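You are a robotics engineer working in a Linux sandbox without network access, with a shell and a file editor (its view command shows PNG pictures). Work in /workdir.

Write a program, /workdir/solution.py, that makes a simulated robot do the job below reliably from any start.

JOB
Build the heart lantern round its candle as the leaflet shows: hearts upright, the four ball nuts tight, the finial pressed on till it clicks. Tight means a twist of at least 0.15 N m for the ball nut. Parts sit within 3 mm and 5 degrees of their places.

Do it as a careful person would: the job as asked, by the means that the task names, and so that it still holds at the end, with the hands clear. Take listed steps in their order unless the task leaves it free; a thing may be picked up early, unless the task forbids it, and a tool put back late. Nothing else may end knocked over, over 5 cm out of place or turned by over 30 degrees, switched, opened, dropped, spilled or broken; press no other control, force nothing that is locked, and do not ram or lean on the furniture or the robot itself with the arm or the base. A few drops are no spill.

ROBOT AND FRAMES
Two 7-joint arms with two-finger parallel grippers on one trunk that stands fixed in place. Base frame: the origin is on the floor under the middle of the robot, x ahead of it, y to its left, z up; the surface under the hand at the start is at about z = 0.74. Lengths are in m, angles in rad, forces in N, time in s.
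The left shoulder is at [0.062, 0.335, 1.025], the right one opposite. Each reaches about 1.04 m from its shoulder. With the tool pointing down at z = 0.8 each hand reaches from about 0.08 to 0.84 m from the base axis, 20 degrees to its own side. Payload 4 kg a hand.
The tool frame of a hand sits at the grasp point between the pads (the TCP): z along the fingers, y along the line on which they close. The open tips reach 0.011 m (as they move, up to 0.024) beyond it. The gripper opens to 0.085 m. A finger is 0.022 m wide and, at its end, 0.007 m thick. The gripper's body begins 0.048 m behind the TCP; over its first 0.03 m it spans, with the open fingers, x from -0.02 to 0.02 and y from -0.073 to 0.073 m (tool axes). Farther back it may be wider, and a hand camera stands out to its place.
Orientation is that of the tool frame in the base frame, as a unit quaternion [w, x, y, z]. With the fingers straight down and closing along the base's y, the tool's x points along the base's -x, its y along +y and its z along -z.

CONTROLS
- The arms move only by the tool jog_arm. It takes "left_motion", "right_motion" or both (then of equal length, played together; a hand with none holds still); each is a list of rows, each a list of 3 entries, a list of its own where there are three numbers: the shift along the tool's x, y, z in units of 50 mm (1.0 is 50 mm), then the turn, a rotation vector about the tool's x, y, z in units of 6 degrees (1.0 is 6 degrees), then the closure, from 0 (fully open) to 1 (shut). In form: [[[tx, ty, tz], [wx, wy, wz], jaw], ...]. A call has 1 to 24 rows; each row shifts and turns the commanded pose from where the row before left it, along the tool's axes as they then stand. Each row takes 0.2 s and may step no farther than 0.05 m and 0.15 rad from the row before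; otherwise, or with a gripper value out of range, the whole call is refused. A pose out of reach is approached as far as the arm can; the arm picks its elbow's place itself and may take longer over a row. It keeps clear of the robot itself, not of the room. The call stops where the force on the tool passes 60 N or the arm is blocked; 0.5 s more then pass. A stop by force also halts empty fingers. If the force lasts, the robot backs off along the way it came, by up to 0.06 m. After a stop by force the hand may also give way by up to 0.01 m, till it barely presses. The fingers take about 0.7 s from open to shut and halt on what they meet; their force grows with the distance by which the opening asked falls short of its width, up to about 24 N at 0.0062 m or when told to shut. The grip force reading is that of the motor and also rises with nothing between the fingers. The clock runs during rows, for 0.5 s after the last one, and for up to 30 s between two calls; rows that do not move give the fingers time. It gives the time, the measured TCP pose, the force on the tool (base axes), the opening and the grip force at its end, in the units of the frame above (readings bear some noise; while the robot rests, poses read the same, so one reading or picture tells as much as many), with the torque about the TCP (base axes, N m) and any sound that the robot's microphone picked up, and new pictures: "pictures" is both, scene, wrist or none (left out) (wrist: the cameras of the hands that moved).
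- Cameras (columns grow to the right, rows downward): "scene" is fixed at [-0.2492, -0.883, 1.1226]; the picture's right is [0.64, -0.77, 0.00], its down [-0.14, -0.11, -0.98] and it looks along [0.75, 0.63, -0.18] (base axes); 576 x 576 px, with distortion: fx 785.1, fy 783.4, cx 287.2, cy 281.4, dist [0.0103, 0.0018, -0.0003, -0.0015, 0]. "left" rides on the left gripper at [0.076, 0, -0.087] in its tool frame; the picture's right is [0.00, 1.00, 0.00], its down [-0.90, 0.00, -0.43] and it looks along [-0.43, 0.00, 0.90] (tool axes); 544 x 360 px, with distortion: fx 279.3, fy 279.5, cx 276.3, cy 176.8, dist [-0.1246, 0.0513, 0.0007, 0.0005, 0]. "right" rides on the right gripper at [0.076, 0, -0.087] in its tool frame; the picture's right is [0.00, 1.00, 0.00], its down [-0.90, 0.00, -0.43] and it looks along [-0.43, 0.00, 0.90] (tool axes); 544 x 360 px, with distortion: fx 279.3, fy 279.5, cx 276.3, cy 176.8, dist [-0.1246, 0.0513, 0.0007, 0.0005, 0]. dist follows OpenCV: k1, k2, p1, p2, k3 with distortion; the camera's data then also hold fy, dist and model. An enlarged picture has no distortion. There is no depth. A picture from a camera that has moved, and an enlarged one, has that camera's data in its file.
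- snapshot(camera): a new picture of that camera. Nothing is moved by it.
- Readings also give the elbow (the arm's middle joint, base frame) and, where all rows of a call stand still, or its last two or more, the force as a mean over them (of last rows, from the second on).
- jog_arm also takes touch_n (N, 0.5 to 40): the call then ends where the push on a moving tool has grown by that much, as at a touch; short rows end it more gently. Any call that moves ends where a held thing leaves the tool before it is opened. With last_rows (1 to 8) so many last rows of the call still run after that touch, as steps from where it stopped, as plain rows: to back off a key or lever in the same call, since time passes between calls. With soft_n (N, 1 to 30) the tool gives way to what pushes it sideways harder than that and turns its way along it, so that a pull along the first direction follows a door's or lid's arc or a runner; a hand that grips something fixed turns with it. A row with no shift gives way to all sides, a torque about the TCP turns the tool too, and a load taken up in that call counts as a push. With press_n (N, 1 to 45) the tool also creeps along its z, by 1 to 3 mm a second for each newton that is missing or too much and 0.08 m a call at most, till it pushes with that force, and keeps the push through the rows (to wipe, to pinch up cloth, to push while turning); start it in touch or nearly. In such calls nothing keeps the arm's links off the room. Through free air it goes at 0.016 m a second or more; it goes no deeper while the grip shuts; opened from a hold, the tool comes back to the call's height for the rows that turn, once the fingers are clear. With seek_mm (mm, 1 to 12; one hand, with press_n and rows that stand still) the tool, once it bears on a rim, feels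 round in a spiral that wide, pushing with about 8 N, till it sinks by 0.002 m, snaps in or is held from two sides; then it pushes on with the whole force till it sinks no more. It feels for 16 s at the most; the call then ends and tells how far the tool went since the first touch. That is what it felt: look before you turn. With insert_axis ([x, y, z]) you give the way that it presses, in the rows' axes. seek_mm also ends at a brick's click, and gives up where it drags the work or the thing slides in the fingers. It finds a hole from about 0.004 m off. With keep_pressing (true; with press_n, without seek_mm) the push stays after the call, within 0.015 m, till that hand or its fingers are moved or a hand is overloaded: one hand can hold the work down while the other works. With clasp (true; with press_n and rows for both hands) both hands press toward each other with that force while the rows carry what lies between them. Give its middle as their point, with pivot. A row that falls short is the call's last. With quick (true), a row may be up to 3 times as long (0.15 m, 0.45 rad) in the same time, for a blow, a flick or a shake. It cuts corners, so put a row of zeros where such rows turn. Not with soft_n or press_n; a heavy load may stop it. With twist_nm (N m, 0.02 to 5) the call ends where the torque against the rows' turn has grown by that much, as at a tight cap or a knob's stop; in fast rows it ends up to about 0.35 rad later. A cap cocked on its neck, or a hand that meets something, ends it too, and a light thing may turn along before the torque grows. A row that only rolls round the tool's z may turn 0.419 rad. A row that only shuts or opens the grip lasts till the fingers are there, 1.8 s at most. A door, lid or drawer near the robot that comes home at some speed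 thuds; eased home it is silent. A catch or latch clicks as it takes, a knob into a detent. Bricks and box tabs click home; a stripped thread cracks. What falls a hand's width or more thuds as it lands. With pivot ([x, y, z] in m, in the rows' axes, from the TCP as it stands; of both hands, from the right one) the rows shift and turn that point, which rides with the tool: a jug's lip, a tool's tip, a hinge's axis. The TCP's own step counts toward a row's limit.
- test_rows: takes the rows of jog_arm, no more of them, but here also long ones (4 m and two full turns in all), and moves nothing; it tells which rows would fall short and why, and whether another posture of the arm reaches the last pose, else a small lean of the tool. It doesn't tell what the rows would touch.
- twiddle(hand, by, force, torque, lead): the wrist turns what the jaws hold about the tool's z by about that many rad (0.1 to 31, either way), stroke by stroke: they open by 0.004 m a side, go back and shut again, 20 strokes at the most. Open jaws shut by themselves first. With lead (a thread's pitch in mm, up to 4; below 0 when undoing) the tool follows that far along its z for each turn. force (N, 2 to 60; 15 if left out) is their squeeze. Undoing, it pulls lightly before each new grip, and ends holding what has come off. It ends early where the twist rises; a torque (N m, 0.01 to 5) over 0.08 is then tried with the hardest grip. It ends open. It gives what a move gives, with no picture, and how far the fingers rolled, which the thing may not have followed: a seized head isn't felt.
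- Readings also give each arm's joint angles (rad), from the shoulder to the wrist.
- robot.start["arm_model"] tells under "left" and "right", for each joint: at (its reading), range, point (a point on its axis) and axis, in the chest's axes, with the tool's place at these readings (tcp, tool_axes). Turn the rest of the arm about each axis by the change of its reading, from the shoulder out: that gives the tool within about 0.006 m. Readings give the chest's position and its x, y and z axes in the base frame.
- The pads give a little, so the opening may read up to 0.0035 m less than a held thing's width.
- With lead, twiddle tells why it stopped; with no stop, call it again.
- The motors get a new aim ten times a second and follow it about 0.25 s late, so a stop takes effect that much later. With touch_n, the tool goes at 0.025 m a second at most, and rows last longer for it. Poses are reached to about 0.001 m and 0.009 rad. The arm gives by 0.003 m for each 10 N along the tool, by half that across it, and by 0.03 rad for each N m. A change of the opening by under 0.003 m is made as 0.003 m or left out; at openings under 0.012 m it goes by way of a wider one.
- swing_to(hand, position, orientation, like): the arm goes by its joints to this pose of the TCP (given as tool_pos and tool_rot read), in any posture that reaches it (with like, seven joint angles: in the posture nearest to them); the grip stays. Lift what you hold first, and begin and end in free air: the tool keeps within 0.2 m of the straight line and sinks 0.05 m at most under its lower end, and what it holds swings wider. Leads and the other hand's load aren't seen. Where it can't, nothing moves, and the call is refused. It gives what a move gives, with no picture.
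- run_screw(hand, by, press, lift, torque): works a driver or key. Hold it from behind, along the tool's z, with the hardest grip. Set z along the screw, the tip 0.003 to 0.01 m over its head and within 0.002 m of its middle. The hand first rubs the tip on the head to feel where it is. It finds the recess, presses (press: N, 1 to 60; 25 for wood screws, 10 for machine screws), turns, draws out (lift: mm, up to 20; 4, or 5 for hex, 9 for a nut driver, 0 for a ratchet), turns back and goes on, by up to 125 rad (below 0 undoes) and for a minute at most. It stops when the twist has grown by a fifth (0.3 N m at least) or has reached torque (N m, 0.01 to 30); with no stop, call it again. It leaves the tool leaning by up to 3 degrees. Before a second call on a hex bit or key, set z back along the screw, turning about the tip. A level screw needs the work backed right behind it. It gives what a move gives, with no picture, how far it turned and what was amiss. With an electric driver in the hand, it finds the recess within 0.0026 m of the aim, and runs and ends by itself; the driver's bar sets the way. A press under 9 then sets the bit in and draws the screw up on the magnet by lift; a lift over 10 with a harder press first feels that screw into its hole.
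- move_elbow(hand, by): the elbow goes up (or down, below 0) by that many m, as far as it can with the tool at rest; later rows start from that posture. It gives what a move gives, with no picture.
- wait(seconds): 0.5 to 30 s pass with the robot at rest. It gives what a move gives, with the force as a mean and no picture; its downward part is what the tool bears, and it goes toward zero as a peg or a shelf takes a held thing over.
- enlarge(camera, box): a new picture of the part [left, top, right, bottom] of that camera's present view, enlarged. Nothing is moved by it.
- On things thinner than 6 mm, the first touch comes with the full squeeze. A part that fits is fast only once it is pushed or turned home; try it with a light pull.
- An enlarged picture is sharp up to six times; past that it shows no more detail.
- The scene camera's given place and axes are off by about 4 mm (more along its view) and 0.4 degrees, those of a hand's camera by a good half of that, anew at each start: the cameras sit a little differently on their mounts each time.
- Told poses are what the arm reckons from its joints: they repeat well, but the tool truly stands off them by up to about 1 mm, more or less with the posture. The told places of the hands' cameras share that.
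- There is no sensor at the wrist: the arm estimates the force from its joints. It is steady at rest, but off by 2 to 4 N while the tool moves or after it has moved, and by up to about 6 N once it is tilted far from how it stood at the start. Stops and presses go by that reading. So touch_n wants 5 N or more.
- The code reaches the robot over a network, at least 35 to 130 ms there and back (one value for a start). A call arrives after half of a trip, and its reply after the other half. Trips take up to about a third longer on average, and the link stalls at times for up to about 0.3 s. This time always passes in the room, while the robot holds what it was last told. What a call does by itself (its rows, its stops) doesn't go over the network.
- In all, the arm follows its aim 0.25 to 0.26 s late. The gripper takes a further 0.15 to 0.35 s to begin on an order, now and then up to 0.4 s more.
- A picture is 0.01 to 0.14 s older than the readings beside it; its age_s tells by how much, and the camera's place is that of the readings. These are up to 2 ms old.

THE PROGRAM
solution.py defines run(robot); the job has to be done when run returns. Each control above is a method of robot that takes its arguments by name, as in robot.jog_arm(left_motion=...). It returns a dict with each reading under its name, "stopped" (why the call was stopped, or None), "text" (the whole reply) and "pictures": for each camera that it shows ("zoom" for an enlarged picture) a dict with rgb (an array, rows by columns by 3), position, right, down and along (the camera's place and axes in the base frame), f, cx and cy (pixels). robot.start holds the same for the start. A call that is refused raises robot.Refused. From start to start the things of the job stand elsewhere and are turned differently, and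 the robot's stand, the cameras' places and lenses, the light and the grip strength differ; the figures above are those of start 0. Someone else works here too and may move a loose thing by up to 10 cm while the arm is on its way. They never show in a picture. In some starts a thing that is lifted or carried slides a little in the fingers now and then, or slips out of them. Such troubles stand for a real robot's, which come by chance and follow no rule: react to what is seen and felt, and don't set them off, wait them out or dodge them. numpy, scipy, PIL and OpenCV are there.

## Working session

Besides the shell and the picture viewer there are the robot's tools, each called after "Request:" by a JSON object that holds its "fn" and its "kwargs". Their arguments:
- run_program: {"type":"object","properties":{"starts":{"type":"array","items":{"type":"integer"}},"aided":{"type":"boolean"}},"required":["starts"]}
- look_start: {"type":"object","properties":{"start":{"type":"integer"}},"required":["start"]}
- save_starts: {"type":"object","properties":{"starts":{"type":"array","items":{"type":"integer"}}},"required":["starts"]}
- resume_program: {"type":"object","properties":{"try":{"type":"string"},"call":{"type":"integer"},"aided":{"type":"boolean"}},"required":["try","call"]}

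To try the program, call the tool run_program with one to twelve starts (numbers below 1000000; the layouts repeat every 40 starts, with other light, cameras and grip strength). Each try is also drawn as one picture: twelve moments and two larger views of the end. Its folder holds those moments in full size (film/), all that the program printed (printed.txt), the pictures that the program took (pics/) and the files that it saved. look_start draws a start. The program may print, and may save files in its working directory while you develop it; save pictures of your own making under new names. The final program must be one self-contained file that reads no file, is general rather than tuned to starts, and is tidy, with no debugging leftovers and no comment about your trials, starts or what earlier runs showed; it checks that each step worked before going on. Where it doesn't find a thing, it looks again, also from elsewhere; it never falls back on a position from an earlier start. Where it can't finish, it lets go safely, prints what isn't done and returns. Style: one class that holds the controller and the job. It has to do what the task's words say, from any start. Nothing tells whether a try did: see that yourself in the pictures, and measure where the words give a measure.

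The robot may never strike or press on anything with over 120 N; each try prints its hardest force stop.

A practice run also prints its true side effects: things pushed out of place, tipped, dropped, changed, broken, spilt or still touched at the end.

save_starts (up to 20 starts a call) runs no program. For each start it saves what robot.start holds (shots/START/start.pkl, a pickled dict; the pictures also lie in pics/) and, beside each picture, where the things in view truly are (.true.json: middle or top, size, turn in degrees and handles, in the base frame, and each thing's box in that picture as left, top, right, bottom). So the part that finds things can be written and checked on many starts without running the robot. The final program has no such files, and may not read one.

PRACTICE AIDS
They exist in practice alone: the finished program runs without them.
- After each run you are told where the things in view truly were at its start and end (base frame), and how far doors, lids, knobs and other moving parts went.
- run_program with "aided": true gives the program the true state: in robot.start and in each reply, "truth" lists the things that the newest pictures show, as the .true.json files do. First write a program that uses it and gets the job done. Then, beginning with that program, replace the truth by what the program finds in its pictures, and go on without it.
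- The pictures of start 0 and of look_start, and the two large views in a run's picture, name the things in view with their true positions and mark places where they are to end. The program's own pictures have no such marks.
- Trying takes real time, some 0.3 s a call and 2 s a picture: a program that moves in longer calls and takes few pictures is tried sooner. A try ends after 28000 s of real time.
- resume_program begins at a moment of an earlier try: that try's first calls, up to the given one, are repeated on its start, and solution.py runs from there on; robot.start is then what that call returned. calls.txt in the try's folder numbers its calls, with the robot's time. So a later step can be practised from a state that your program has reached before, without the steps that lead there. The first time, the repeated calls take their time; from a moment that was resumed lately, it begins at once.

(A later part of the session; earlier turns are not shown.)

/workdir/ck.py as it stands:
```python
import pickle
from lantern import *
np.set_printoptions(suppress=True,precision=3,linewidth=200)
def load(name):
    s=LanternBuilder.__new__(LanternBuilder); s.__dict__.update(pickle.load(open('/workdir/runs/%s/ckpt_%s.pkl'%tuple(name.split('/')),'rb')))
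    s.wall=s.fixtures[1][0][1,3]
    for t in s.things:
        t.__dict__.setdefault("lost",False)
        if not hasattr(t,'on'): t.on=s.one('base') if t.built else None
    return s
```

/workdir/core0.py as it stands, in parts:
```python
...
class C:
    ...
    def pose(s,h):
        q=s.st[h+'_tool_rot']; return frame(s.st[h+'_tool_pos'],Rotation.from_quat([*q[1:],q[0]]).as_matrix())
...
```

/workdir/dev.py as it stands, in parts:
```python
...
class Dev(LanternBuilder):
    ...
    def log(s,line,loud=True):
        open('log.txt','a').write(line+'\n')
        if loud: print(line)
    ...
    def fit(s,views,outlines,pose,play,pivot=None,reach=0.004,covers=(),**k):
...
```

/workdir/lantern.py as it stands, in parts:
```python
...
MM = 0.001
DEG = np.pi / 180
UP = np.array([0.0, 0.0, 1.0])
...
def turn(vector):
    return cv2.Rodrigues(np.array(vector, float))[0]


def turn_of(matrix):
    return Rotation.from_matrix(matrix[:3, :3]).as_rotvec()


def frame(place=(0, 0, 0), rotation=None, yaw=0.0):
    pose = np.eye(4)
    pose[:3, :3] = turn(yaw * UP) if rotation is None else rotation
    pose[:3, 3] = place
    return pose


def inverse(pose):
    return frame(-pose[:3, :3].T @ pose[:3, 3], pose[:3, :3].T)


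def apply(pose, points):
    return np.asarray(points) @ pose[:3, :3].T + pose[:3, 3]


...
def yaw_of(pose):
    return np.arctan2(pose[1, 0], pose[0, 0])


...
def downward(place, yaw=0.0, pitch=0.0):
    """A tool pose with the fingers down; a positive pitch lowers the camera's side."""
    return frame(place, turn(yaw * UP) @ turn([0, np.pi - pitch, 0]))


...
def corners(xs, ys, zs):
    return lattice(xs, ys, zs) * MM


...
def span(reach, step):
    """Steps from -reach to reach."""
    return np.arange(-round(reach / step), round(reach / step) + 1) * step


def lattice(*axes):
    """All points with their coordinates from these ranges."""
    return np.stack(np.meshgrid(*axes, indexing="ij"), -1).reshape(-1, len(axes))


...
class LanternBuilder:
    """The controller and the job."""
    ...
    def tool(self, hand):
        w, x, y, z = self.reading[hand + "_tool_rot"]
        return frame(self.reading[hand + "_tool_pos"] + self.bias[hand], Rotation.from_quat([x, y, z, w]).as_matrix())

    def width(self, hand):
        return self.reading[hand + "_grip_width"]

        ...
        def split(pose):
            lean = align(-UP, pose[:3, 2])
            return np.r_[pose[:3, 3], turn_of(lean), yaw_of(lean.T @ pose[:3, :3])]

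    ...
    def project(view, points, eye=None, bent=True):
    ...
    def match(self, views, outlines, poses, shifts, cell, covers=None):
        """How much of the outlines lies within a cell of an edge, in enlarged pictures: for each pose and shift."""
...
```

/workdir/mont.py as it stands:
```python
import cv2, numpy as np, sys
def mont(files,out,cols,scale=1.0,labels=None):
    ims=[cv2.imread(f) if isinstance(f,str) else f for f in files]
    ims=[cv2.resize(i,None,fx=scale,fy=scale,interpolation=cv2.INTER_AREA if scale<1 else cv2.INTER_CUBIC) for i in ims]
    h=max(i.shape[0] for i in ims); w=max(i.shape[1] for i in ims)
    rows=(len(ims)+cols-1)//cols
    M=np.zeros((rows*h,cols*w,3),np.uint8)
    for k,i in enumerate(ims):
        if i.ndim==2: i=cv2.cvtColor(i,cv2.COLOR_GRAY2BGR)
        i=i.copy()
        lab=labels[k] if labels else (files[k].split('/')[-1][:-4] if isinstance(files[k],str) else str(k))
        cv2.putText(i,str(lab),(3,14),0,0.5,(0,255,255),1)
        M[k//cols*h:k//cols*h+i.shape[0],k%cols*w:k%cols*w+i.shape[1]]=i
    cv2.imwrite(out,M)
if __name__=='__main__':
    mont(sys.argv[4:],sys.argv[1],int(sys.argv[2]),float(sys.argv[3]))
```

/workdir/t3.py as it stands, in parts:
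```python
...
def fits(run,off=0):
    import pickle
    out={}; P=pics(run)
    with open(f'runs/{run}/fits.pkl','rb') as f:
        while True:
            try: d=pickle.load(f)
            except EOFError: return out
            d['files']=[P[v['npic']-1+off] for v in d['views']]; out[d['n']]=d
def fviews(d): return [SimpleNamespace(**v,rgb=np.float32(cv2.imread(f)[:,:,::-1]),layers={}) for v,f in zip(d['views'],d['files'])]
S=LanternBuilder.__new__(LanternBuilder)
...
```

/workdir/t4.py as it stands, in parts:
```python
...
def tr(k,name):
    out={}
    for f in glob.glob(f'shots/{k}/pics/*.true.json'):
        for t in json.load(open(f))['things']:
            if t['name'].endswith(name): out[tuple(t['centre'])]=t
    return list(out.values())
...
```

View /workdir/v/a.png

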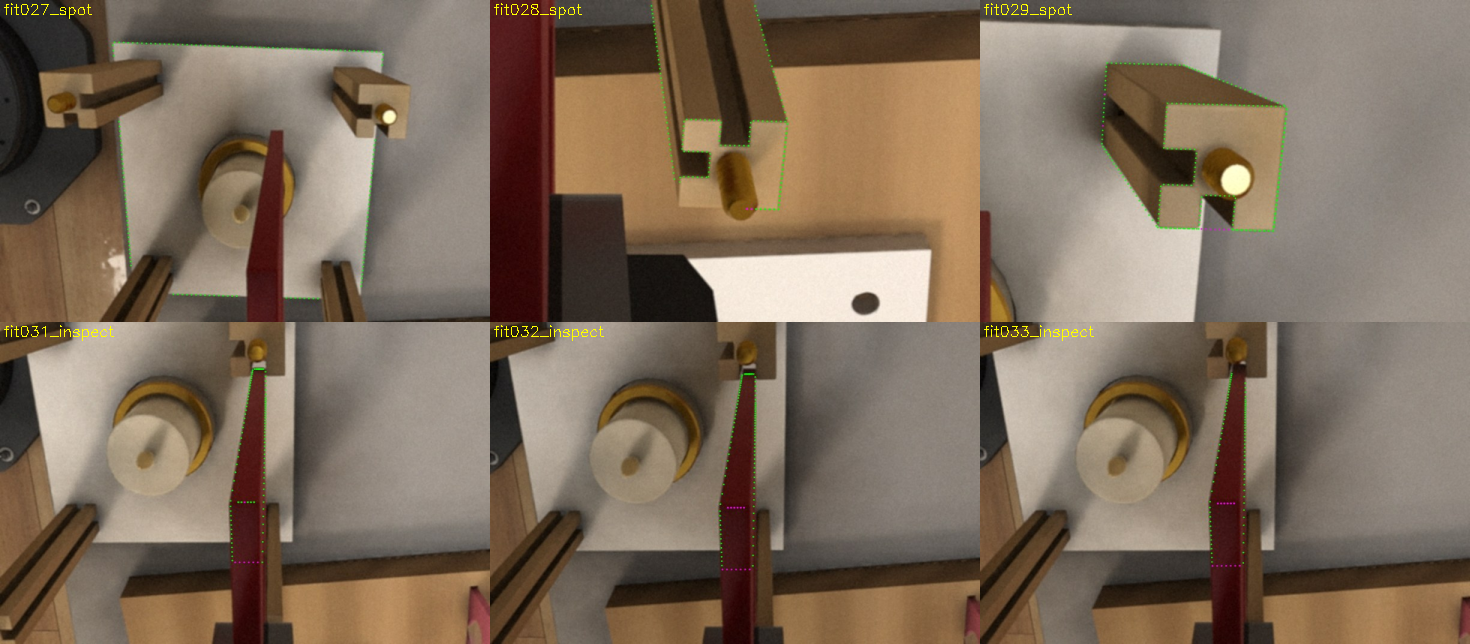

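```bash
cd /workdir && cat > t20.py <<'EOF'
from t3 import *
import sys
np.set_printoptions(suppress=True,precision=2,linewidth=200)
run=sys.argv[1]; F=fits(run); ims=[]
ref=None
for n in map(int,sys.argv[2:]):
    d=F[n]; v=fviews(d)[0]
    if ref is None: ref=inverse(v.tool)@d['out'][0]; side=np.sign(ref[0,0])
    P=v.tool@ref
    # rectified view on plane z=6 of the reference panel pose
    g=np.arange(-.012,.012,.00006); X,Y=np.meshgrid(g,g)
    pts=apply(P,np.stack([side*(0.0505-Y),X,0*X+.006],-1))
    u=np.float32(LanternBuilder.project(v,pts)); im=cv2.remap(np.uint8(np.clip(v.rgb[:,:,::-1]*1.6,0,255)),u,None,cv2.INTER_CUBIC)
    cv2.line(im,(0,200),(120,200),(0,255,0),1); cv2.putText(im,str(n),(5,20),0,.6,(0,255,255))
    pts=apply(P,np.stack([side*(0.0505-Y),X,0*X+.128],-1))
    u=np.float32(LanternBuilder.project(v,pts)); im2=cv2.remap(np.uint8(np.clip(v.rgb[:,:,::-1]*2,0,255)),u,None,cv2.INTER_CUBIC)
    cv2.line(im2,(0,200),(120,200),(0,255,0),1)
    ims.append(np.vstack([im,im2]))
cv2.imwrite('v/a.png',np.hstack(ims))
EOF
python3 t20.py 031_start16 31 30 32 33
```

```text
(no output)
```

View /workdir/v/a.png

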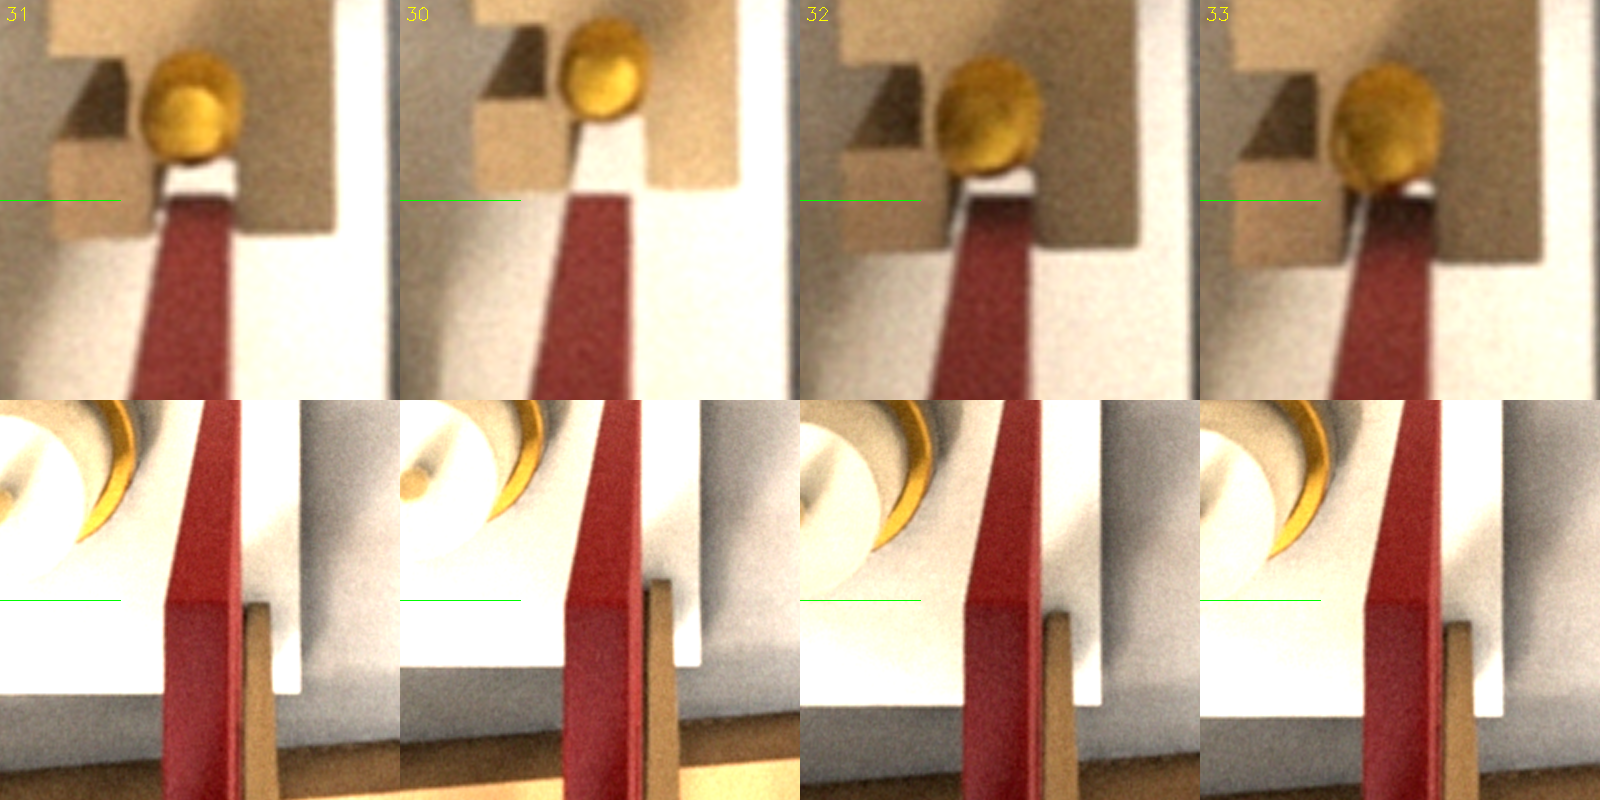

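```bash
cd /workdir && awk '/CKPT red_panel_1/{f=1} f{print; n++} n>100{exit}' runs/031_start46/log.txt | grep -v -E "locate|fit[0-9]+ inspect" | cut -c1-170 | sed -n 12,90p
```

```text
  #224 t337 r  (400.9,9.3,1028.1) y91.9 t0.3 F [-0.6, 1.1, -3.7] Mz 0.19 w4.0 q-0.4,0.7   
  fit36 spot #225 (491.2,9.0,740.0) y-0.2 t0.0 d [ 0.  -0.5  0. ] q1.00
  fit37 spot #226 (436.6,64.5,746.0) y-90.4 t0.0 d [ 0.1 -0.2  0. ] q0.94
  fit38 spot #227 (436.5,-46.6,746.0) y-0.1 t0.0 d [-0.   0.1  0. ] q0.96
  GROOVES (436.5,9.0,758.0) y-90.0 t0.0 vs base [0.29 0.26] 0.22
  #228 t339 r  (400.5,9.3,1048.2) y91.9 t0.3 F [0.3, -3.0, -1.2] Mz -0.09 w4.0 q-0.4,0.7   
  #229 t340 r  (436.3,8.6,1047.7) y90.2 t0.3 F [-1.3, -0.2, -2.6] Mz 0.1 w4.0 q-0.4,0.7   
  #230 t341 r  (436.8,9.3,1025.6) y90.1 t0.2 F [-1.3, 0.8, 4.1] Mz 0.18 w4.0 q-0.4,0.7   
  MISS [ 11.04  -0.83 153.29] rot [-0.67 -5.09 -0.22] moved 10.9
  #232 t343 r  (436.6,10.2,1021.3) y90.4 t4.8 F [0.7, 0.0, 4.2] Mz 0.18 w4.0 q-0.4,0.7   
  MISS [  6.94   1.3  149.59] rot [ 0.6  -2.97 -0.04] moved 7.0
  #234 t345 r  (436.9,10.9,1021.7) y90.3 t7.9 F [0.2, 0.0, 2.8] Mz 0.15 w4.0 q-0.4,0.8   
  MISS [  0.44   1.07 148.7 ] rot [ 0.22  0.12 -0.18] moved 0.2
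  #236 t346 r  (435.8,12.5,1006.5) y90.3 t7.9 F [-1.6, 2.9, 4.8] Mz 0.28 w4.0 q-0.4,0.8   
  MISS [ -0.03  -1.   134.84] rot [ 0.04 -0.79 -0.11] moved 1.3
  #238 t348 r  (436.2,11.4,1003.7) y90.3 t7.7 F [-0.4, 0.1, 2.3] Mz 0.13 w4.0 q-0.4,0.8   
  MISS [  1.67   0.34 134.15] rot [ 0.12 -0.32 -0.1 ] moved 2.5
  #240 t350 r  (436.6,12.6,1003.1) y90.3 t7.7 F [-0.2, 2.1, 3.9] Mz 0.15 w4.0 q-0.4,0.8   
  MISS [  1.02  -0.01 132.44] rot [ 0.03  0.35 -0.14] moved 0.8
  #242 t352 r  (436.5,13.7,1003.0) y90.3 t7.7 F [-1.5, 1.3, 1.3] Mz 0.24 w4.0 q-0.4,0.8   
  MISS [  0.8   -0.15 133.  ] rot [ 0.01  1.01 -0.15] moved 0.7
  #244 t354 r  (435.1,14.0,995.7) y90.3 t7.7 F [-1.1, 1.1, 2.1] Mz 0.08 w4.0 q-0.4,0.8 {'touch_n': 6}  
  MISS [  1.26  -1.01 127.56] rot [ 0.02  1.88 -0.12] moved 2.0
  #246 t355 r  (435.8,14.4,989.5) y90.3 t7.7 F [-0.8, 3.2, 4.1] Mz 0.23 w4.0 q-0.4,0.8 {'touch_n': 6}  
  MISS [  2.26  -0.71 120.46] rot [-0.04  2.67 -0.07] moved 1.3
  #248 t358 r  (435.8,13.0,1022.5) y90.2 t8.1 F [-0.9, -0.6, -1.8] Mz -0.03 w4.0 q-0.4,0.8   
  CAUGHT #248
  #250 t359 r  (436.0,12.5,1043.9) y90.2 t8.1 F [-0.2, -0.7, -2.3] Mz 0.1 w4.0 q-0.4,0.8   
  #251 t360 r  (400.4,21.2,1043.7) y92.3 t5.5 F [-1.8, 0.7, -0.7] Mz -0.04 w4.0 q-0.5,0.7   
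  #252 t361 r  (400.0,21.0,1023.3) y92.3 t5.4 F [-1.0, -0.3, -1.8] Mz 0.11 w4.0 q-0.4,0.7   
  fit48 spot #253 (488.6,5.7,740.0) y2.0 t0.0 d [-0.2  0.3  0. ] q0.96
  fit49 spot #254 (432.1,59.0,746.0) y-88.2 t0.0 d [-0.1  0.1  0. ] q0.94
  fit50 spot #255 (435.0,-51.6,746.0) y-2.0 t0.0 d [-0. -0.  0.] q1.00
  GROOVES (433.8,3.7,758.0) y-88.3 t0.0 vs base [0.19 0.11] -0.26
  #256 t363 r  (400.6,21.8,1043.6) y92.3 t5.4 F [-3.1, 1.8, -1.3] Mz -0.14 w4.0 q-0.5,0.7   
  #257 t364 r  (433.4,17.0,1043.8) y91.9 t5.2 F [-2.4, 0.7, -1.9] Mz 0.2 w4.0 q-0.4,0.7   
  #258 t365 r  (433.6,17.5,1018.2) y91.9 t5.2 F [-1.4, -0.2, -1.0] Mz 0.23 w4.0 q-0.4,0.7   
  MISS [ -0.69   0.26 149.78] rot [-0.13  0.06 -0.19] moved 0.2
  #260 t367 r  (434.2,16.5,1001.4) y91.9 t5.2 F [-1.8, 0.3, 0.2] Mz 0.15 w4.0 q-0.4,0.7   
  MISS [ -0.12   0.37 133.17] rot [-0.13  0.36 -0.21] moved 0.2
  #262 t368 r  (434.3,17.4,993.6) y91.9 t5.1 F [-2.3, 1.8, 2.0] Mz 0.12 w4.0 q-0.4,0.7 {'touch_n': 6}  
  MISS [ -4.3    0.48 126.98] rot [-0.1   1.31 -0.17] moved 4.0
  #264 t370 r  (433.8,16.0,1023.1) y91.9 t5.3 F [-1.5, -0.5, -1.2] Mz -0.09 w4.0 q-0.4,0.8   
  CAUGHT #264
  #266 t372 r  (433.0,16.3,1045.3) y91.9 t5.3 F [-1.1, 0.9, -2.9] Mz 0.07 w4.0 q-0.4,0.8   
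  #267 t372 r  (398.0,13.9,1045.5) y94.5 t3.8 F [-1.3, -0.1, 1.0] Mz 0.16 w4.0 q-0.5,0.7   
  #268 t374 r  (397.8,14.5,1024.8) y94.5 t3.8 F [1.0, 0.6, -2.1] Mz 0.05 w4.0 q-0.5,0.7   
  fit54 spot #269 (488.6,5.5,740.0) y2.0 t0.0 d [-0.  -0.2  0. ] q0.99
  fit55 spot #270 (432.0,58.8,746.0) y-88.3 t0.0 d [-0.1  0.3  0. ] q0.93
  fit56 spot #271 (435.7,-52.1,746.0) y1.1 t0.0 d [ 0.1 -0.2  0. ] q0.95
  GROOVES (433.9,3.3,758.0) y-88.0 t0.0 vs base [0.23 0.28] -0.07
  #272 t376 r  (397.8,14.0,1045.5) y94.5 t3.8 F [-0.1, 2.3, -1.2] Mz -0.03 w4.0 q-0.5,0.7   
  #273 t376 r  (433.4,14.6,1045.0) y92.1 t3.6 F [-0.5, -0.4, -1.1] Mz 0.01 w4.0 q-0.4,0.7   
  #274 t378 r  (433.0,14.3,1018.2) y92.2 t3.9 F [-2.1, -0.9, -1.6] Mz 0.0 w4.0 q-0.4,0.7   
  MISS [  3.98  -0.41 150.47] rot [-0.13 -1.41 -0.14] moved 4.3
  #276 t379 r  (434.2,16.3,1017.9) y92.2 t5.3 F [-1.3, 0.1, -0.1] Mz 0.07 w4.0 q-0.4,0.8   
  MISS [ -0.31   0.22 150.75] rot [-0.14 -0.05 -0.13] moved 0.3
  #278 t381 r  (433.4,16.3,1001.6) y92.2 t4.9 F [-1.5, 1.8, 1.4] Mz 0.16 w4.0 q-0.4,0.7   
  MISS [  0.39  -0.02 134.96] rot [-0.12 -0.24 -0.21] moved 1.1
  #280 t382 r  (433.3,17.4,992.2) y92.3 t4.9 F [-1.3, 2.5, 4.9] Mz 0.22 w4.0 q-0.4,0.7 {'touch_n': 6}  
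  MISS [  1.56  -0.58 126.22] rot [-0.05 -1.28 -0.17] moved 1.5
  #282 t384 r  (433.3,16.2,985.2) y92.3 t5.0 F [-0.6, 2.9, 2.4] Mz 0.21 w4.0 q-0.4,0.7 {'touch_n': 6}  
  MISS [ -0.72   0.12 118.97] rot [-0.06 -0.1  -0.17] moved 2.9
```

```bash
cd /workdir && grep -n -E "CKPT|TROUBLE" runs/031_start41/log.txt | sed -n 8,14p; awk '/#19[0-9] /{f=1} f{print; n++} n>36{exit}' runs/031_start41/log.txt | grep -v -E "locate" | cut -c1-170
```

```text
204:== CKPT post_4 call 189 t 302.8 real 716
234:  TROUBLE #212 the red panel isn't seen in the fingers | enter_grooves>enter_grooves>line_up>inspect>inspect
235:== CKPT trouble1 call 213 t 337.1 real 809
250:  TROUBLE #223 the red panel isn't seen in the fingers | enter_grooves>enter_grooves>line_up>inspect>inspect
251:== CKPT trouble2 call 224 t 345.3 real 847
266:  TROUBLE #234 the red panel isn't seen in the fingers | enter_grooves>enter_grooves>line_up>inspect>inspect
267:== CKPT trouble3 call 235 t 353.5 real 881
  #190 t305 l  (433.8,55.3,1080.8) y-90.5 t0.3 F [-0.2, 0.7, 0.3] Mz -0.07 w35.2 q-0.5,0.8   
  #191 t308 l  (449.8,384.8,1080.9) y-0.2 t0.3 F [-0.1, -0.5, 0.6] Mz -0.03 w35.2 q-0.0,0.1   
  #192 t312 r  (612.9,-394.9,1079.6) y-92.6 t0.0 F [-0.7, -0.8, 0.3] Mz 0.17 w21.2 q0.5,-1.3   
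  #193 t314 r  (613.5,-393.8,917.6) y-92.4 t0.0 F [-0.6, 0.5, 2.2] Mz 0.19 w21.2 q0.5,-1.3   
  fit27 spot #194 (615.7,-405.1,743.0) y-92.9 t0.0 d [-0.2 -0.2  0. ] q0.87
  #195 t315 r  (613.7,-394.3,917.9) y-92.4 t0.2 F [-0.7, 0.6, 2.2] Mz 0.2 w21.2 q0.5,-1.3   
  #196 t316 r  (615.6,-404.8,917.9) y-93.0 t0.0 F [-1.3, 3.1, 0.5] Mz 0.25 w21.2 q0.5,-1.3   
  fit28 spot #197 (615.3,-409.5,743.0) y-92.9 t0.0 d [-0.3  0.4  0. ] q0.84
  #198 t317 r  (615.1,-408.8,899.1) y-93.0 t0.2 F [-0.1, -0.3, 2.1] Mz 0.21 w21.2 q0.5,-1.2   
  #199 t320 r  (615.6,-408.7,857.7) y-92.9 t0.0 F [-0.5, -1.2, 1.0] Mz 0.18 w21.2 q0.4,-1.2 {'touch_n': 8.0}  
  #200 t322 r  (615.5,-408.7,857.5) y-92.9 t0.0 F [-0.6, -1.1, 1.0] Mz 0.19 w4.0 q0.4,-1.2   
  #201 t323 r  (615.3,-409.2,887.0) y-93.0 t0.0 F [-0.1, -0.8, -0.9] Mz 0.27 w4.0 q0.5,-1.2   
  #202 t325 r  (614.3,-409.5,1050.9) y-93.0 t0.2 F [0.0, -0.8, 0.9] Mz 0.19 w4.0 q0.5,-1.3   
  #203 t331 r  (513.3,-18.4,1051.2) y84.2 t0.1 F [-0.5, -2.4, 0.0] Mz 0.4 w4.0 q-0.2,0.8   
  #204 t332 r  (508.3,-2.1,1050.7) y91.5 t0.2 F [-0.5, -2.4, 0.3] Mz 0.17 w4.0 q-0.3,0.9   
  #205 t333 r  (508.3,-2.6,1030.9) y91.5 t0.2 F [-0.3, -1.5, 1.1] Mz 0.28 w4.0 q-0.3,0.9   
  fit29 spot #206 (489.3,-0.3,740.0) y0.1 t0.0 d [-0.1 -0.2  0. ] q0.96
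  fit30 spot #207 (545.0,-56.2,746.0) y89.6 t0.0 d [0.2 0.1 0. ] q1.00
  fit31 spot #208 (544.8,54.8,746.0) y179.3 t0.0 d [0.1 0.1 0. ] q0.96
  GROOVES (544.9,-0.7,758.0) y90.2 t0.0 vs base [-0.41 -0.65] 0.11
  #209 t335 r  (508.2,-1.8,1050.6) y91.5 t0.1 F [-0.7, -1.0, 1.4] Mz 0.18 w4.0 q-0.3,0.9   
  #210 t336 r  (544.8,-1.9,1051.1) y90.4 t0.2 F [-0.3, -0.1, 0.1] Mz 0.19 w4.0 q-0.2,0.9   
  #211 t337 r  (545.0,-0.4,1025.1) y90.5 t0.7 F [0.7, -1.3, 5.5] Mz 0.16 w4.0 q-0.2,0.9   
  fit32 inspect #212 (546.0,2.9,895.1) y90.1 t1.1 d [ 0.4  3.6 -1.2] q0.34
  TROUBLE #212 the red panel isn't seen in the fingers | enter_grooves>enter_grooves>line_up>inspect>inspect
== CKPT trouble1 call 213 t 337.1 real 809
  #214 t339 r  (545.3,-1.1,1047.9) y90.3 t0.2 F [-0.6, -0.6, -0.3] Mz 0.26 w4.0 q-0.2,0.9   
  #215 t340 r  (509.5,-1.7,1047.8) y91.9 t0.6 F [0.7, -1.2, 0.8] Mz 0.2 w4.0 q-0.3,0.9   
  #216 t341 r  (509.4,-1.4,1027.7) y91.9 t0.6 F [0.4, 0.0, 0.0] Mz 0.08 w4.0 q-0.3,0.9   
  fit33 spot #217 (489.4,-0.1,740.0) y0.0 t0.0 d [0.2 0.2 0. ] q0.98
```

```bash
cd /workdir/runs/031_start41; python3 ../../mont.py ../../v/a.png 3 0.6 fit027_spot.jpg fit028_spot.jpg fit032_inspect.jpg fit029_spot.jpg fit030_spot.jpg fit031_spot.jpg; cd ../..; python3 -c "
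from t4 import *
for t in tr(1,'panel'): print(t['name'],t['centre'],t['yaw'])
import ck
s=ck.load('031_start41/post_4')
for t in s.things: print(t.kind,t.pose[:3,3],yaw_of(t.pose)/DEG)
"
```

```text
red heart panel [0.679, -0.27, 0.807] -93.0
pink heart panel [0.672, -0.398, 0.807] -93.0
red heart panel [0.617, -0.395, 0.807] -93.0
pink heart panel [0.624, -0.268, 0.807] -93.0
panel rack [ 0.549 -0.328  0.74 ] -2.8598262528339236
post rack [0.549 0.294 0.74 ] -1.3032637497364872
leaflet [ 0.763 -0.049  0.74 ] -2.0
post [ 0.434 -0.056  0.746] -0.4831378467296917
post [ 0.544 -0.057  0.746] 89.51686215327031
post [0.545 0.053 0.746] 179.5168621532703
post [0.435 0.054 0.746] -90.4831378467297
red panel [ 0.613 -0.395  0.743] -92.85982625283391
pink panel [ 0.62  -0.267  0.743] -92.85982625283391
red panel [ 0.675 -0.27   0.743] -92.85982625283391
pink panel [ 0.668 -0.398  0.743] -92.85982625283391
roof [ 0.49  -0.327  0.77 ] -3.0
base [ 0.489 -0.001  0.74 ] -0.4831378467296917
cup [ 0.489 -0.001  0.745] -0.4831378467296917
candle [ 0.489 -0.001  0.749] -30.48313784672973
finial [0.638 0.085 0.747] 0.0
nut [0.374 0.237 0.749] 0.0
nut [0.467 0.23  0.764] 29.999999999999996
nut [0.656 0.459 0.749] 0.0
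nut [0.457 0.34  0.764] 29.999999999999996
```

View /workdir/v/a.png

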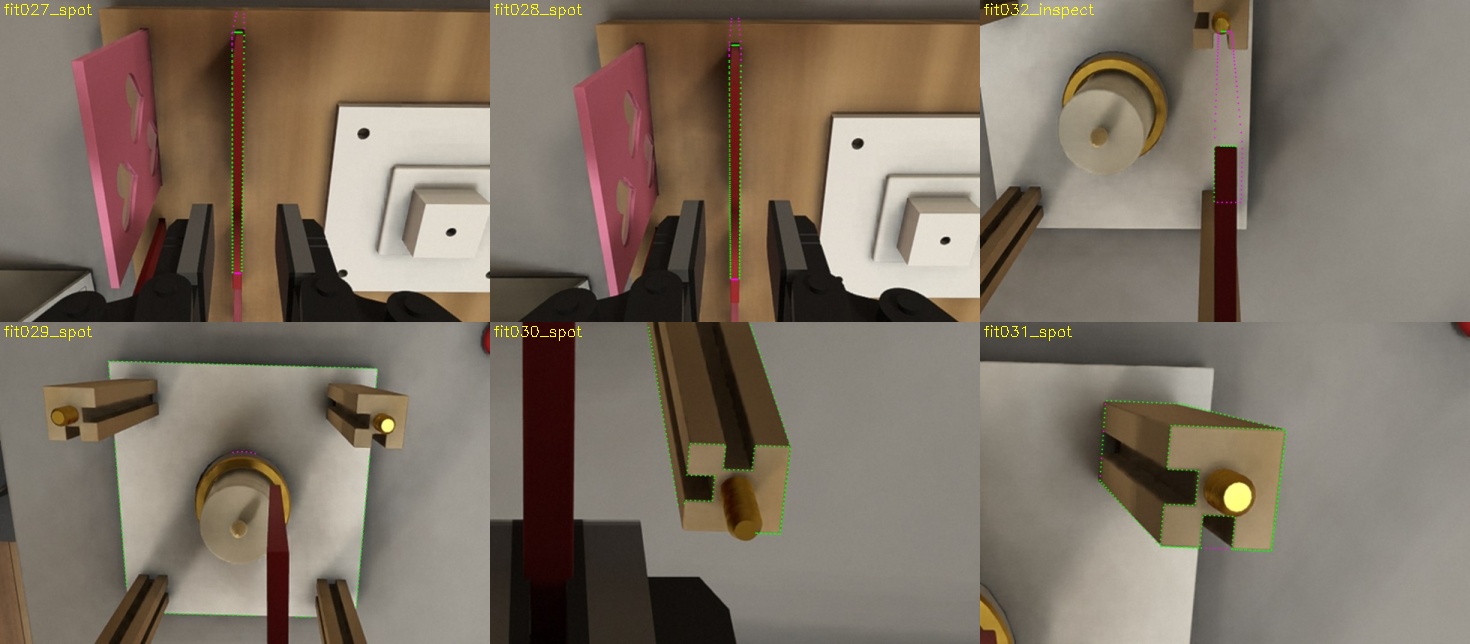

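```bash
cd /workdir/runs/031_start46; grep -E "fit3[0-9]|fit4[0-1]" log.txt; python3 ../../mont.py ../../v/a.png 3 0.6 fit035_spot.jpg fit036_spot.jpg fit038_spot.jpg fit039_inspect.jpg fit040_inspect.jpg fit041_inspect.jpg; cd ../..; python3 -c "
import json,numpy as np
for k in range(20):
    d=json.load(open(f'shots/{k}/pics/000_scene.json')); print(k,np.round(d['position'],2),np.round(d['along'],2),round(d['f']),end=' | ')
"
```

```text
  fit30 spot #199 (546.4,64.5,746.0) y179.6 t0.0 d [-0.1  0.2  0. ] q0.97
  fit31 inspect #203 (546.0,9.0,905.6) y89.7 t0.1 d [ 0.2  0.  -0.1] q0.94
  fit32 inspect #205 (546.0,8.4,891.5) y89.7 t0.2 d [-0.  -0.1  0.1] q0.94
  fit33 inspect #207 (546.5,8.9,883.2) y89.7 t0.2 d [ 0.  -0.2  0.2] q0.93
  fit34 inspect #209 (545.9,8.8,877.2) y89.7 t0.3 d [-0.1 -0.   0.2] q0.93
  fit35 spot #217 (661.9,-219.9,743.0) y-80.2 t0.0 d [-0.   0.4  0. ] q0.99
  fit36 spot #225 (491.2,9.0,740.0) y-0.2 t0.0 d [ 0.  -0.5  0. ] q1.00
  fit37 spot #226 (436.6,64.5,746.0) y-90.4 t0.0 d [ 0.1 -0.2  0. ] q0.94
  fit38 spot #227 (436.5,-46.6,746.0) y-0.1 t0.0 d [-0.   0.1  0. ] q0.96
  fit39 inspect #231 (435.7,-2.1,911.3) y-90.2 t5.1 d [-1.6 -0.7 -0.5] q0.57
  fit40 inspect #233 (437.8,2.0,907.6) y-90.1 t3.0 d [1.4 0.4 0.1] q0.52
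  fit41 inspect #235 (437.6,8.5,906.7) y-90.2 t0.3 d [ 0.1 -0.1  0. ] q0.52
0 [-0.25 -0.88  1.12] [ 0.75  0.63 -0.18] 785 | 1 [-0.08 -0.79  1.1 ] [ 0.68  0.7  -0.21] 612 | 2 [ 0.34 -0.85  1.19] [ 0.25  0.89 -0.39] 604 | 3 [ 0.13 -0.77  1.3 ] [ 0.49  0.77 -0.4 ] 595 | 4 [ 0.33 -0.99  1.14] [ 0.23  0.93 -0.3 ] 642 | 5 [-0.21 -1.02  1.12] [ 0.66  0.73 -0.18] 748 | 6 [ 0.02 -1.12  1.31] [ 0.42  0.84 -0.33] 785 | 7 [-0.11 -0.98  1.31] [ 0.59  0.74 -0.32] 785 | 8 [-0.11 -1.13  1.26] [ 0.54  0.79 -0.28] 785 | 9 [-0.11 -1.13  1.27] [ 0.56  0.77 -0.31] 785 | 10 [ 0.09 -1.23  1.24] [ 0.42  0.87 -0.27] 736 | 11 [-0.16 -1.04  1.23] [ 0.65  0.71 -0.27] 785 | 12 [-0.02 -0.73  1.11] [ 0.68  0.68 -0.26] 631 | 13 [ 0.04 -1.14  1.26] [ 0.49  0.82 -0.29] 782 | 14 [ 0.04 -1.01  1.18] [ 0.51  0.83 -0.24] 785 | 15 [ 0.31 -0.84  1.17] [ 0.35  0.87 -0.34] 579 | 16 [ 0.15 -1.04  1.33] [ 0.34  0.88 -0.34] 714 | 17 [-0.18 -1.07  1.28] [ 0.61  0.73 -0.3 ] 785 | 18 [-0.13 -1.1   1.26] [ 0.51  0.82 -0.27] 778 | 19 [ 0.14 -1.21  1.45] [ 0.35  0.83 -0.43] 785 | 
```

View /workdir/v/a.png

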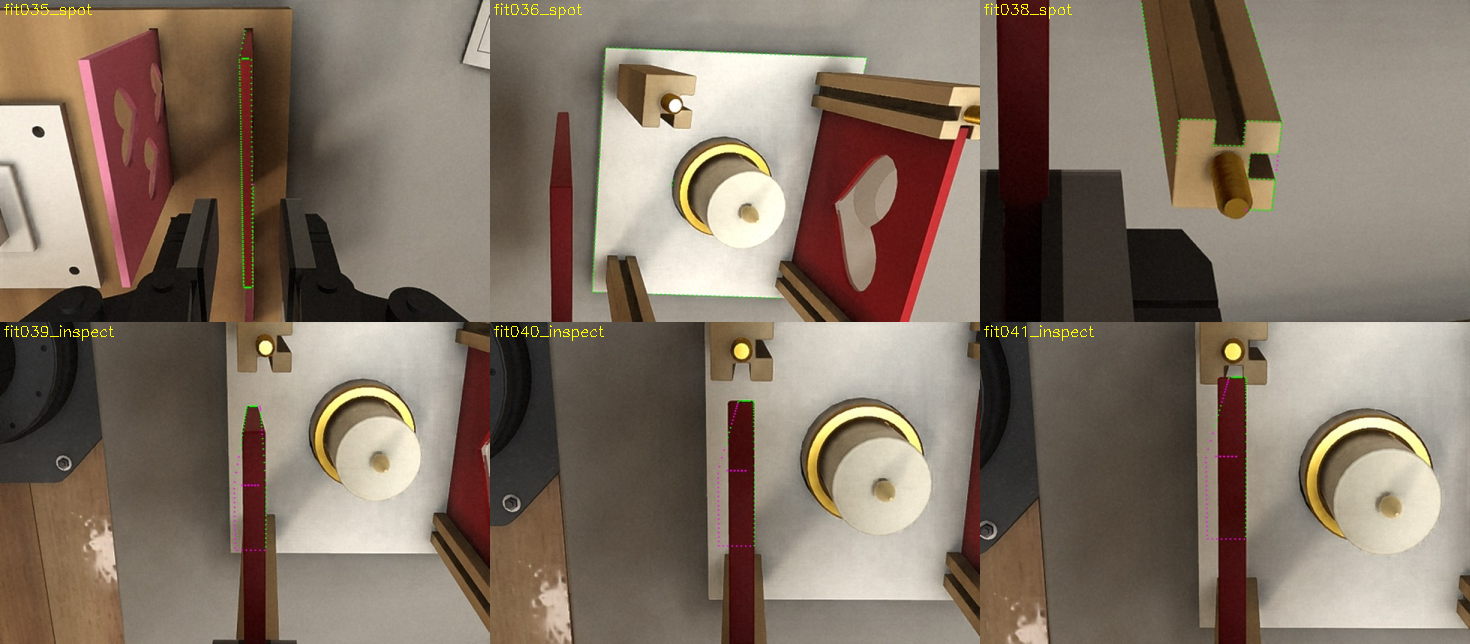

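```bash
cd /workdir && cat > t21.py <<'EOF'
from t3 import *
import sys,ck
np.set_printoptions(suppress=True,precision=2,linewidth=200)
def profile(v):
    # near boundary of the held panel in the tool's xz plane, from its width in the picture
    eye=apply(inverse(v.tool),v.eye[:3,3]); out=[]
    for a in np.arange(-40,2,1.0)*DEG:
        ys=np.arange(-.009,.009,.00003); pts=np.stack([eye[0]+np.sin(a)*.1+0*ys,ys,eye[2]+np.cos(a)*.1+0*ys],-1)
        u=S.project(v,apply(v.tool,pts))
        if (u<2).any() or (u>np.array(v.rgb.shape[1::-1])-3).any(): continue
        g=map_coordinates(v.rgb[...,1],u.T[::-1],order=1); lo=np.min(g); 
        if lo>45: continue
        m=g<lo+0.5*(min(g[:60].mean(),g[-60:].mean())-lo); i=np.nonzero(m)[0]; w=ys[i[-1]]-ys[i[0]]; d=.1*.004/w
        out.append((eye[0]+np.sin(a)*d,eye[2]+np.cos(a)*d))
    return np.array(out)*1e3
F=fits(sys.argv[1])
for n in map(int,sys.argv[2:]):
    print(n,np.round(profile(fviews(F[n])[0])[::2]).astype(int).tolist())
EOF
python3 t21.py 031_start46 28 31 36 39 40 41; grep -E "#2(19|20|21|22|23|24) " runs/031_start46/log.txt | cut -c1-120
```

```text
28 [[59, -56], [60, -54], [45, -10], [49, -12], [49, -4], [49, 8], [49, 25], [67, -53], [68, -51], [20, 937]]
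31 [[37, -24], [48, -39], [49, -38], [42, -17], [52, -35], [47, -16], [48, -10], [49, -1], [67, -62], [63, -38], [64, -33], [65, -30], [-159, 2123]]
36 [[24, 19], [28, 18], [32, 20], [60, -49], [41, 19], [45, 18], [49, 18], [49, 36], [49, 67], [48, 119]]
39 [[53, -53], [30, -6], [31, 0], [31, 7], [32, 15], [34, 21], [37, 25], [40, 27], [44, 28], [49, 28], [35, 131], [-159, 2123], [70, -38]]
40 [[28, -5], [29, -1], [24, 19], [28, 20], [29, 27], [33, 29], [62, -49], [41, 33], [45, 34], [-48, 536], [57, 17], [35, 228]]
41 [[16, 17], [23, 12], [23, 20], [25, 26], [29, 29], [60, -49], [37, 31], [41, 32], [45, 35], [53, 19], [66, -40]]
  #219 t328 r  (662.5,-220.0,856.7) y99.8 t0.3 F [-0.8, 1.5, 0.5] Mz 0.2 w20.8 q-0.3,1.4 {'touch_n': 8.0}  
  #220 t330 r  (662.2,-220.0,856.9) y100.0 t0.3 F [-1.5, 1.1, 0.8] Mz 0.24 w4.0 q-0.3,1.4   
  #221 t331 r  (662.8,-220.1,887.2) y99.9 t0.3 F [1.6, -2.1, -1.9] Mz 0.0 w4.0 q-0.3,1.4   
  #222 t333 r  (662.3,-219.6,1049.6) y99.9 t0.3 F [1.0, 0.2, -1.6] Mz 0.2 w4.0 q-0.4,1.5   
  #223 t336 r  (400.6,9.2,1048.4) y91.9 t0.3 F [-1.4, 0.4, -1.7] Mz 0.04 w4.0 q-0.4,0.7   
  #224 t337 r  (400.9,9.3,1028.1) y91.9 t0.3 F [-0.6, 1.1, -3.7] Mz 0.19 w4.0 q-0.4,0.7   
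```

```bash
cd /workdir
cat > t22.py <<'EOF'
from t3 import *
import sys,re,pickle,os
from multiprocessing import Pool
np.set_printoptions(suppress=True,precision=2,linewidth=200)
def cases():
    out=[]
    for k in (0,10,16,13,19,41,43,44,46,47,51,54):
        run=f'031_start{k}'; F=fits(run); L=open(f'runs/{run}/log.txt').read().split('\n'); grp=0; cnt=0
        for i,l in enumerate(L):
            if 'locate' in l and 'panel' in l: grp+=1; cnt=0
            m=re.match(r'\s+fit(\d+) inspect',l)
            if m and 'MISS' in L[i+1]:
                z=float(re.findall(r'[-\d.]+',L[i+1])[2]); cnt+=1
                if z>131 and cnt<5: out.append((k,grp,int(m[1]),F[int(m[1])],z))
            m=re.match(r'\s+fit(\d+) spot',l)
            if m and 'locate base' in L[i-1] and 'locate post' in L[i+1] and cnt==0 and grp: out.append((k,grp,int(m[1]),F[int(m[1])],0))
    return out
if __name__=='__main__':
    C=cases(); pickle.dump(C,open('panelcases.pkl','wb')); print(len(C))
EOF
python3 t22.py; nproc
cat > t23.py <<'EOF'
from t3 import *
import sys,pickle
from multiprocessing import Pool
cv2.setNumThreads(1)
np.set_printoptions(suppress=True,precision=1,linewidth=200)
C=pickle.load(open('panelcases.pkl','rb'))
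def ends(side,inner):
    return [([corners((side * 50.5, side * inner), (-2, 2), (6, 128))], "red", 1),
            ([corners((side * 50.5,), (-1.2, 1.2), (6,))], "red", 0),
            ([corners((side * 50.5,), (-1.2, 1.2), (128,))], "any", 0)]
def go(c):
    k,grp,n,d,z=c; view=fviews(d)[0]
    grip=inverse(downward([0,0,.115],0)); side=np.sign(grip[0,0])
    outlines=ends(side,int(sys.argv[1])); covers=[]
    cell=0.6*MM
    swings = span(6 * DEG, 1.5 * DEG)
    poses = [view.tool @ frame(rotation=turn([0, swing, 0])) @ grip for swing in swings]
    aside, down = lattice(span(0.002, cell), np.arange(-0.003, 0.038, cell)).T
    shifts = np.outer(aside, view.tool[:3, 0]) - np.outer(down, UP)
    raw=S.match([view], outlines, poses, shifts, cell, covers)
    scores = (raw - np.outer(abs(swings), 0.7 + 0* abs(down)) - 15 * abs(aside) - 1 * abs(down))
    i, j = np.unravel_index(scores.argmax(), scores.shape)
    pose, share = S.fit([view], outlines, frame(shifts[j]) @ poses[i], (3, 0.7, 3, 0.7, 2, 0.7), view.tool, 0.002, covers)
    g=inverse(view.tool)@pose
    return k,grp,n,z,down[j]*1e3,raw[i,j],g[:3,3]*1e3-[0,0,115],np.degrees(turn_of(g@inverse(grip)))[1],share
with Pool(8) as p: R=p.map(go,C)
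last=None; sp=[]
for r in R:
    if r[:2]!=last: print('\n',r[:2],end=' '); last=r[:2]
    print(f'{"*" if r[3]==0 else ""}x{r[6][0]:.1f} z{r[6][2]:.1f} q{r[8]:.2f}',end=' | ')
EOF
time python3 t23.py 20
```

```text
132
2

 (0, 1) *x-0.7 z2.2 q1.00 | x-0.6 z1.3 q1.00 | x-0.7 z0.9 q0.94 | x-0.7 z0.9 q0.94 | 
 (0, 2) *x0.9 z6.7 q1.00 | x0.4 z9.1 q1.00 | x0.3 z8.7 q1.00 | x0.3 z8.9 q1.00 | x0.3 z9.0 q1.00 | 
 (0, 3) *x-0.7 z-1.0 q1.00 | x-1.0 z0.2 q0.92 | x-1.3 z0.3 q0.99 | 
 (0, 4) *x-0.4 z-0.4 q0.99 | x-0.7 z0.1 q0.99 | x-0.7 z-1.1 q1.00 | x-0.7 z-0.3 q0.92 | x-0.7 z0.1 q1.00 | 
 (10, 1) *x-0.9 z1.3 q1.00 | x-1.0 z1.0 q0.93 | x-1.1 z0.2 q0.93 | 
 (10, 2) *x-0.1 z8.8 q1.00 | x-0.3 z9.2 q1.00 | x-0.5 z10.1 q1.00 | 
 (10, 3) *x-1.9 z1.2 q1.00 | x-2.0 z0.9 q0.84 | x-2.1 z0.4 q0.89 | 
 (10, 4) *x-2.3 z11.3 q0.93 | x-1.7 z5.1 q1.00 | x-1.8 z5.4 q0.97 | 
 (16, 1) *x0.1 z-1.1 q0.90 | x0.4 z-3.2 q0.92 | x-0.1 z-3.0 q0.99 | 
 (16, 2) *x-3.2 z15.3 q1.00 | x-3.6 z17.1 q0.99 | x-3.6 z17.5 q0.97 | x-3.9 z18.1 q0.99 | x-4.5 z20.2 q0.94 | 
 (13, 1) *x-0.9 z2.0 q1.00 | x-1.2 z3.9 q0.97 | x-1.1 z2.4 q0.97 | x-1.1 z1.7 q1.00 | x-1.2 z2.3 q1.00 | 
 (13, 2) *x-1.3 z7.1 q1.00 | x-1.5 z7.5 q1.00 | x-1.6 z7.5 q1.00 | 
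 (13, 3) *x0.1 z8.1 q1.00 | x-0.1 z9.1 q0.93 | x-0.2 z9.7 q0.92 | 
 (13, 4) *x-0.9 z-1.0 q0.97 | x-0.8 z-0.6 q1.00 | x-1.0 z-0.7 q1.00 | 
 (19, 1) *x-0.5 z0.6 q1.00 | x-0.6 z0.6 q0.99 | x-0.7 z0.0 q0.93 | 
 (19, 2) *x-1.0 z3.8 q1.00 | x-1.0 z3.8 q1.00 | x-1.2 z4.3 q1.00 | 
 (41, 2) *x-12.7 z7.7 q0.77 | *x-10.8 z24.7 q0.56 | *x-12.1 z23.9 q0.59 | *x-10.0 z27.8 q0.57 | *x-9.8 z20.2 q0.61 | *x-8.1 z26.6 q0.52 | *x-8.6 z26.7 q0.55 | *x-7.4 z25.2 q0.42 | 
 (43, 1) *x-1.6 z1.7 q0.89 | x-1.8 z1.0 q0.96 | x-1.8 z0.2 q0.93 | 
 (43, 2) *x-1.2 z2.6 q0.91 | x-1.2 z1.6 q0.96 | x-1.3 z1.8 q0.92 | x-1.3 z0.9 q0.92 | 
 (43, 3) *x-0.2 z-2.3 q1.00 | x-0.4 z-2.3 q0.93 | x-0.6 z-1.6 q0.97 | x-0.6 z-2.2 q0.96 | x-0.5 z-2.4 q0.92 | 
 (43, 4) *x-0.6 z-0.0 q0.99 | x-0.5 z-1.2 q0.92 | x-0.9 z-0.5 q0.92 | 
 (44, 1) *x-0.8 z0.2 q1.00 | x-0.9 z0.4 q1.00 | x-1.1 z-0.2 q0.97 | 
 (46, 1) *x-1.0 z2.5 q1.00 | x-1.1 z2.5 q1.00 | x-1.4 z3.8 q1.00 | 
 (46, 2) *x-0.4 z32.0 q0.92 | x-9.3 z36.0 q0.72 | x-3.6 z5.9 q0.41 | x-16.4 z36.6 q0.71 | x-6.3 z-0.6 q0.37 | 
 (47, 1) *x1.2 z-0.8 q0.94 | x1.0 z-0.3 q0.94 | x1.1 z-0.8 q0.96 | 
 (47, 2) *x-0.2 z-0.0 q1.00 | x-0.6 z1.5 q0.96 | x-0.5 z-0.2 q0.94 | 
 (47, 3) *x-0.0 z-2.1 q1.00 | x-0.2 z-1.4 q0.99 | x-0.7 z-1.3 q1.00 | 
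 (47, 4) *x0.5 z-1.5 q1.00 | x0.4 z-1.1 q0.99 | x0.2 z-1.8 q1.00 | x0.4 z-1.6 q1.00 | 
 (51, 1) *x-0.7 z0.9 q1.00 | x-0.8 z0.9 q0.93 | x-1.0 z0.9 q0.93 | x-1.0 z1.2 q0.97 | 
 (51, 2) *x-0.9 z0.7 q1.00 | x-1.1 z1.4 q1.00 | 
 (51, 3) *x-1.0 z2.5 q1.00 | x-1.0 z2.0 q0.92 | x-1.2 z2.7 q0.90 | x-1.3 z2.7 q0.94 | x-1.2 z3.0 q0.88 | 
 (51, 4) *x-1.1 z6.5 q0.94 | x-1.1 z6.9 q1.00 | x-1.2 z7.2 q1.00 | 
 (54, 1) *x-0.1 z0.5 q0.92 | x-0.0 z-0.0 q1.00 | x-0.1 z-0.2 q0.99 | x-0.2 z-0.3 q1.00 | x-0.3 z0.4 q0.97 | 
 (54, 2) *x0.4 z0.0 q0.98 | x0.2 z1.0 q0.99 | x0.1 z0.8 q0.96 | 
 (54, 3) *x-1.1 z-0.8 q0.92 | x-1.3 z0.1 q0.93 | x-1.3 z-1.1 q1.00 | 
 (54, 4) *x-0.1 z-0.0 q0.98 | x-0.2 z0.4 q0.99 | x-0.3 z-0.4 q1.00 | 
real	0m20.217s
user	0m36.967s
sys	0m2.522s
```

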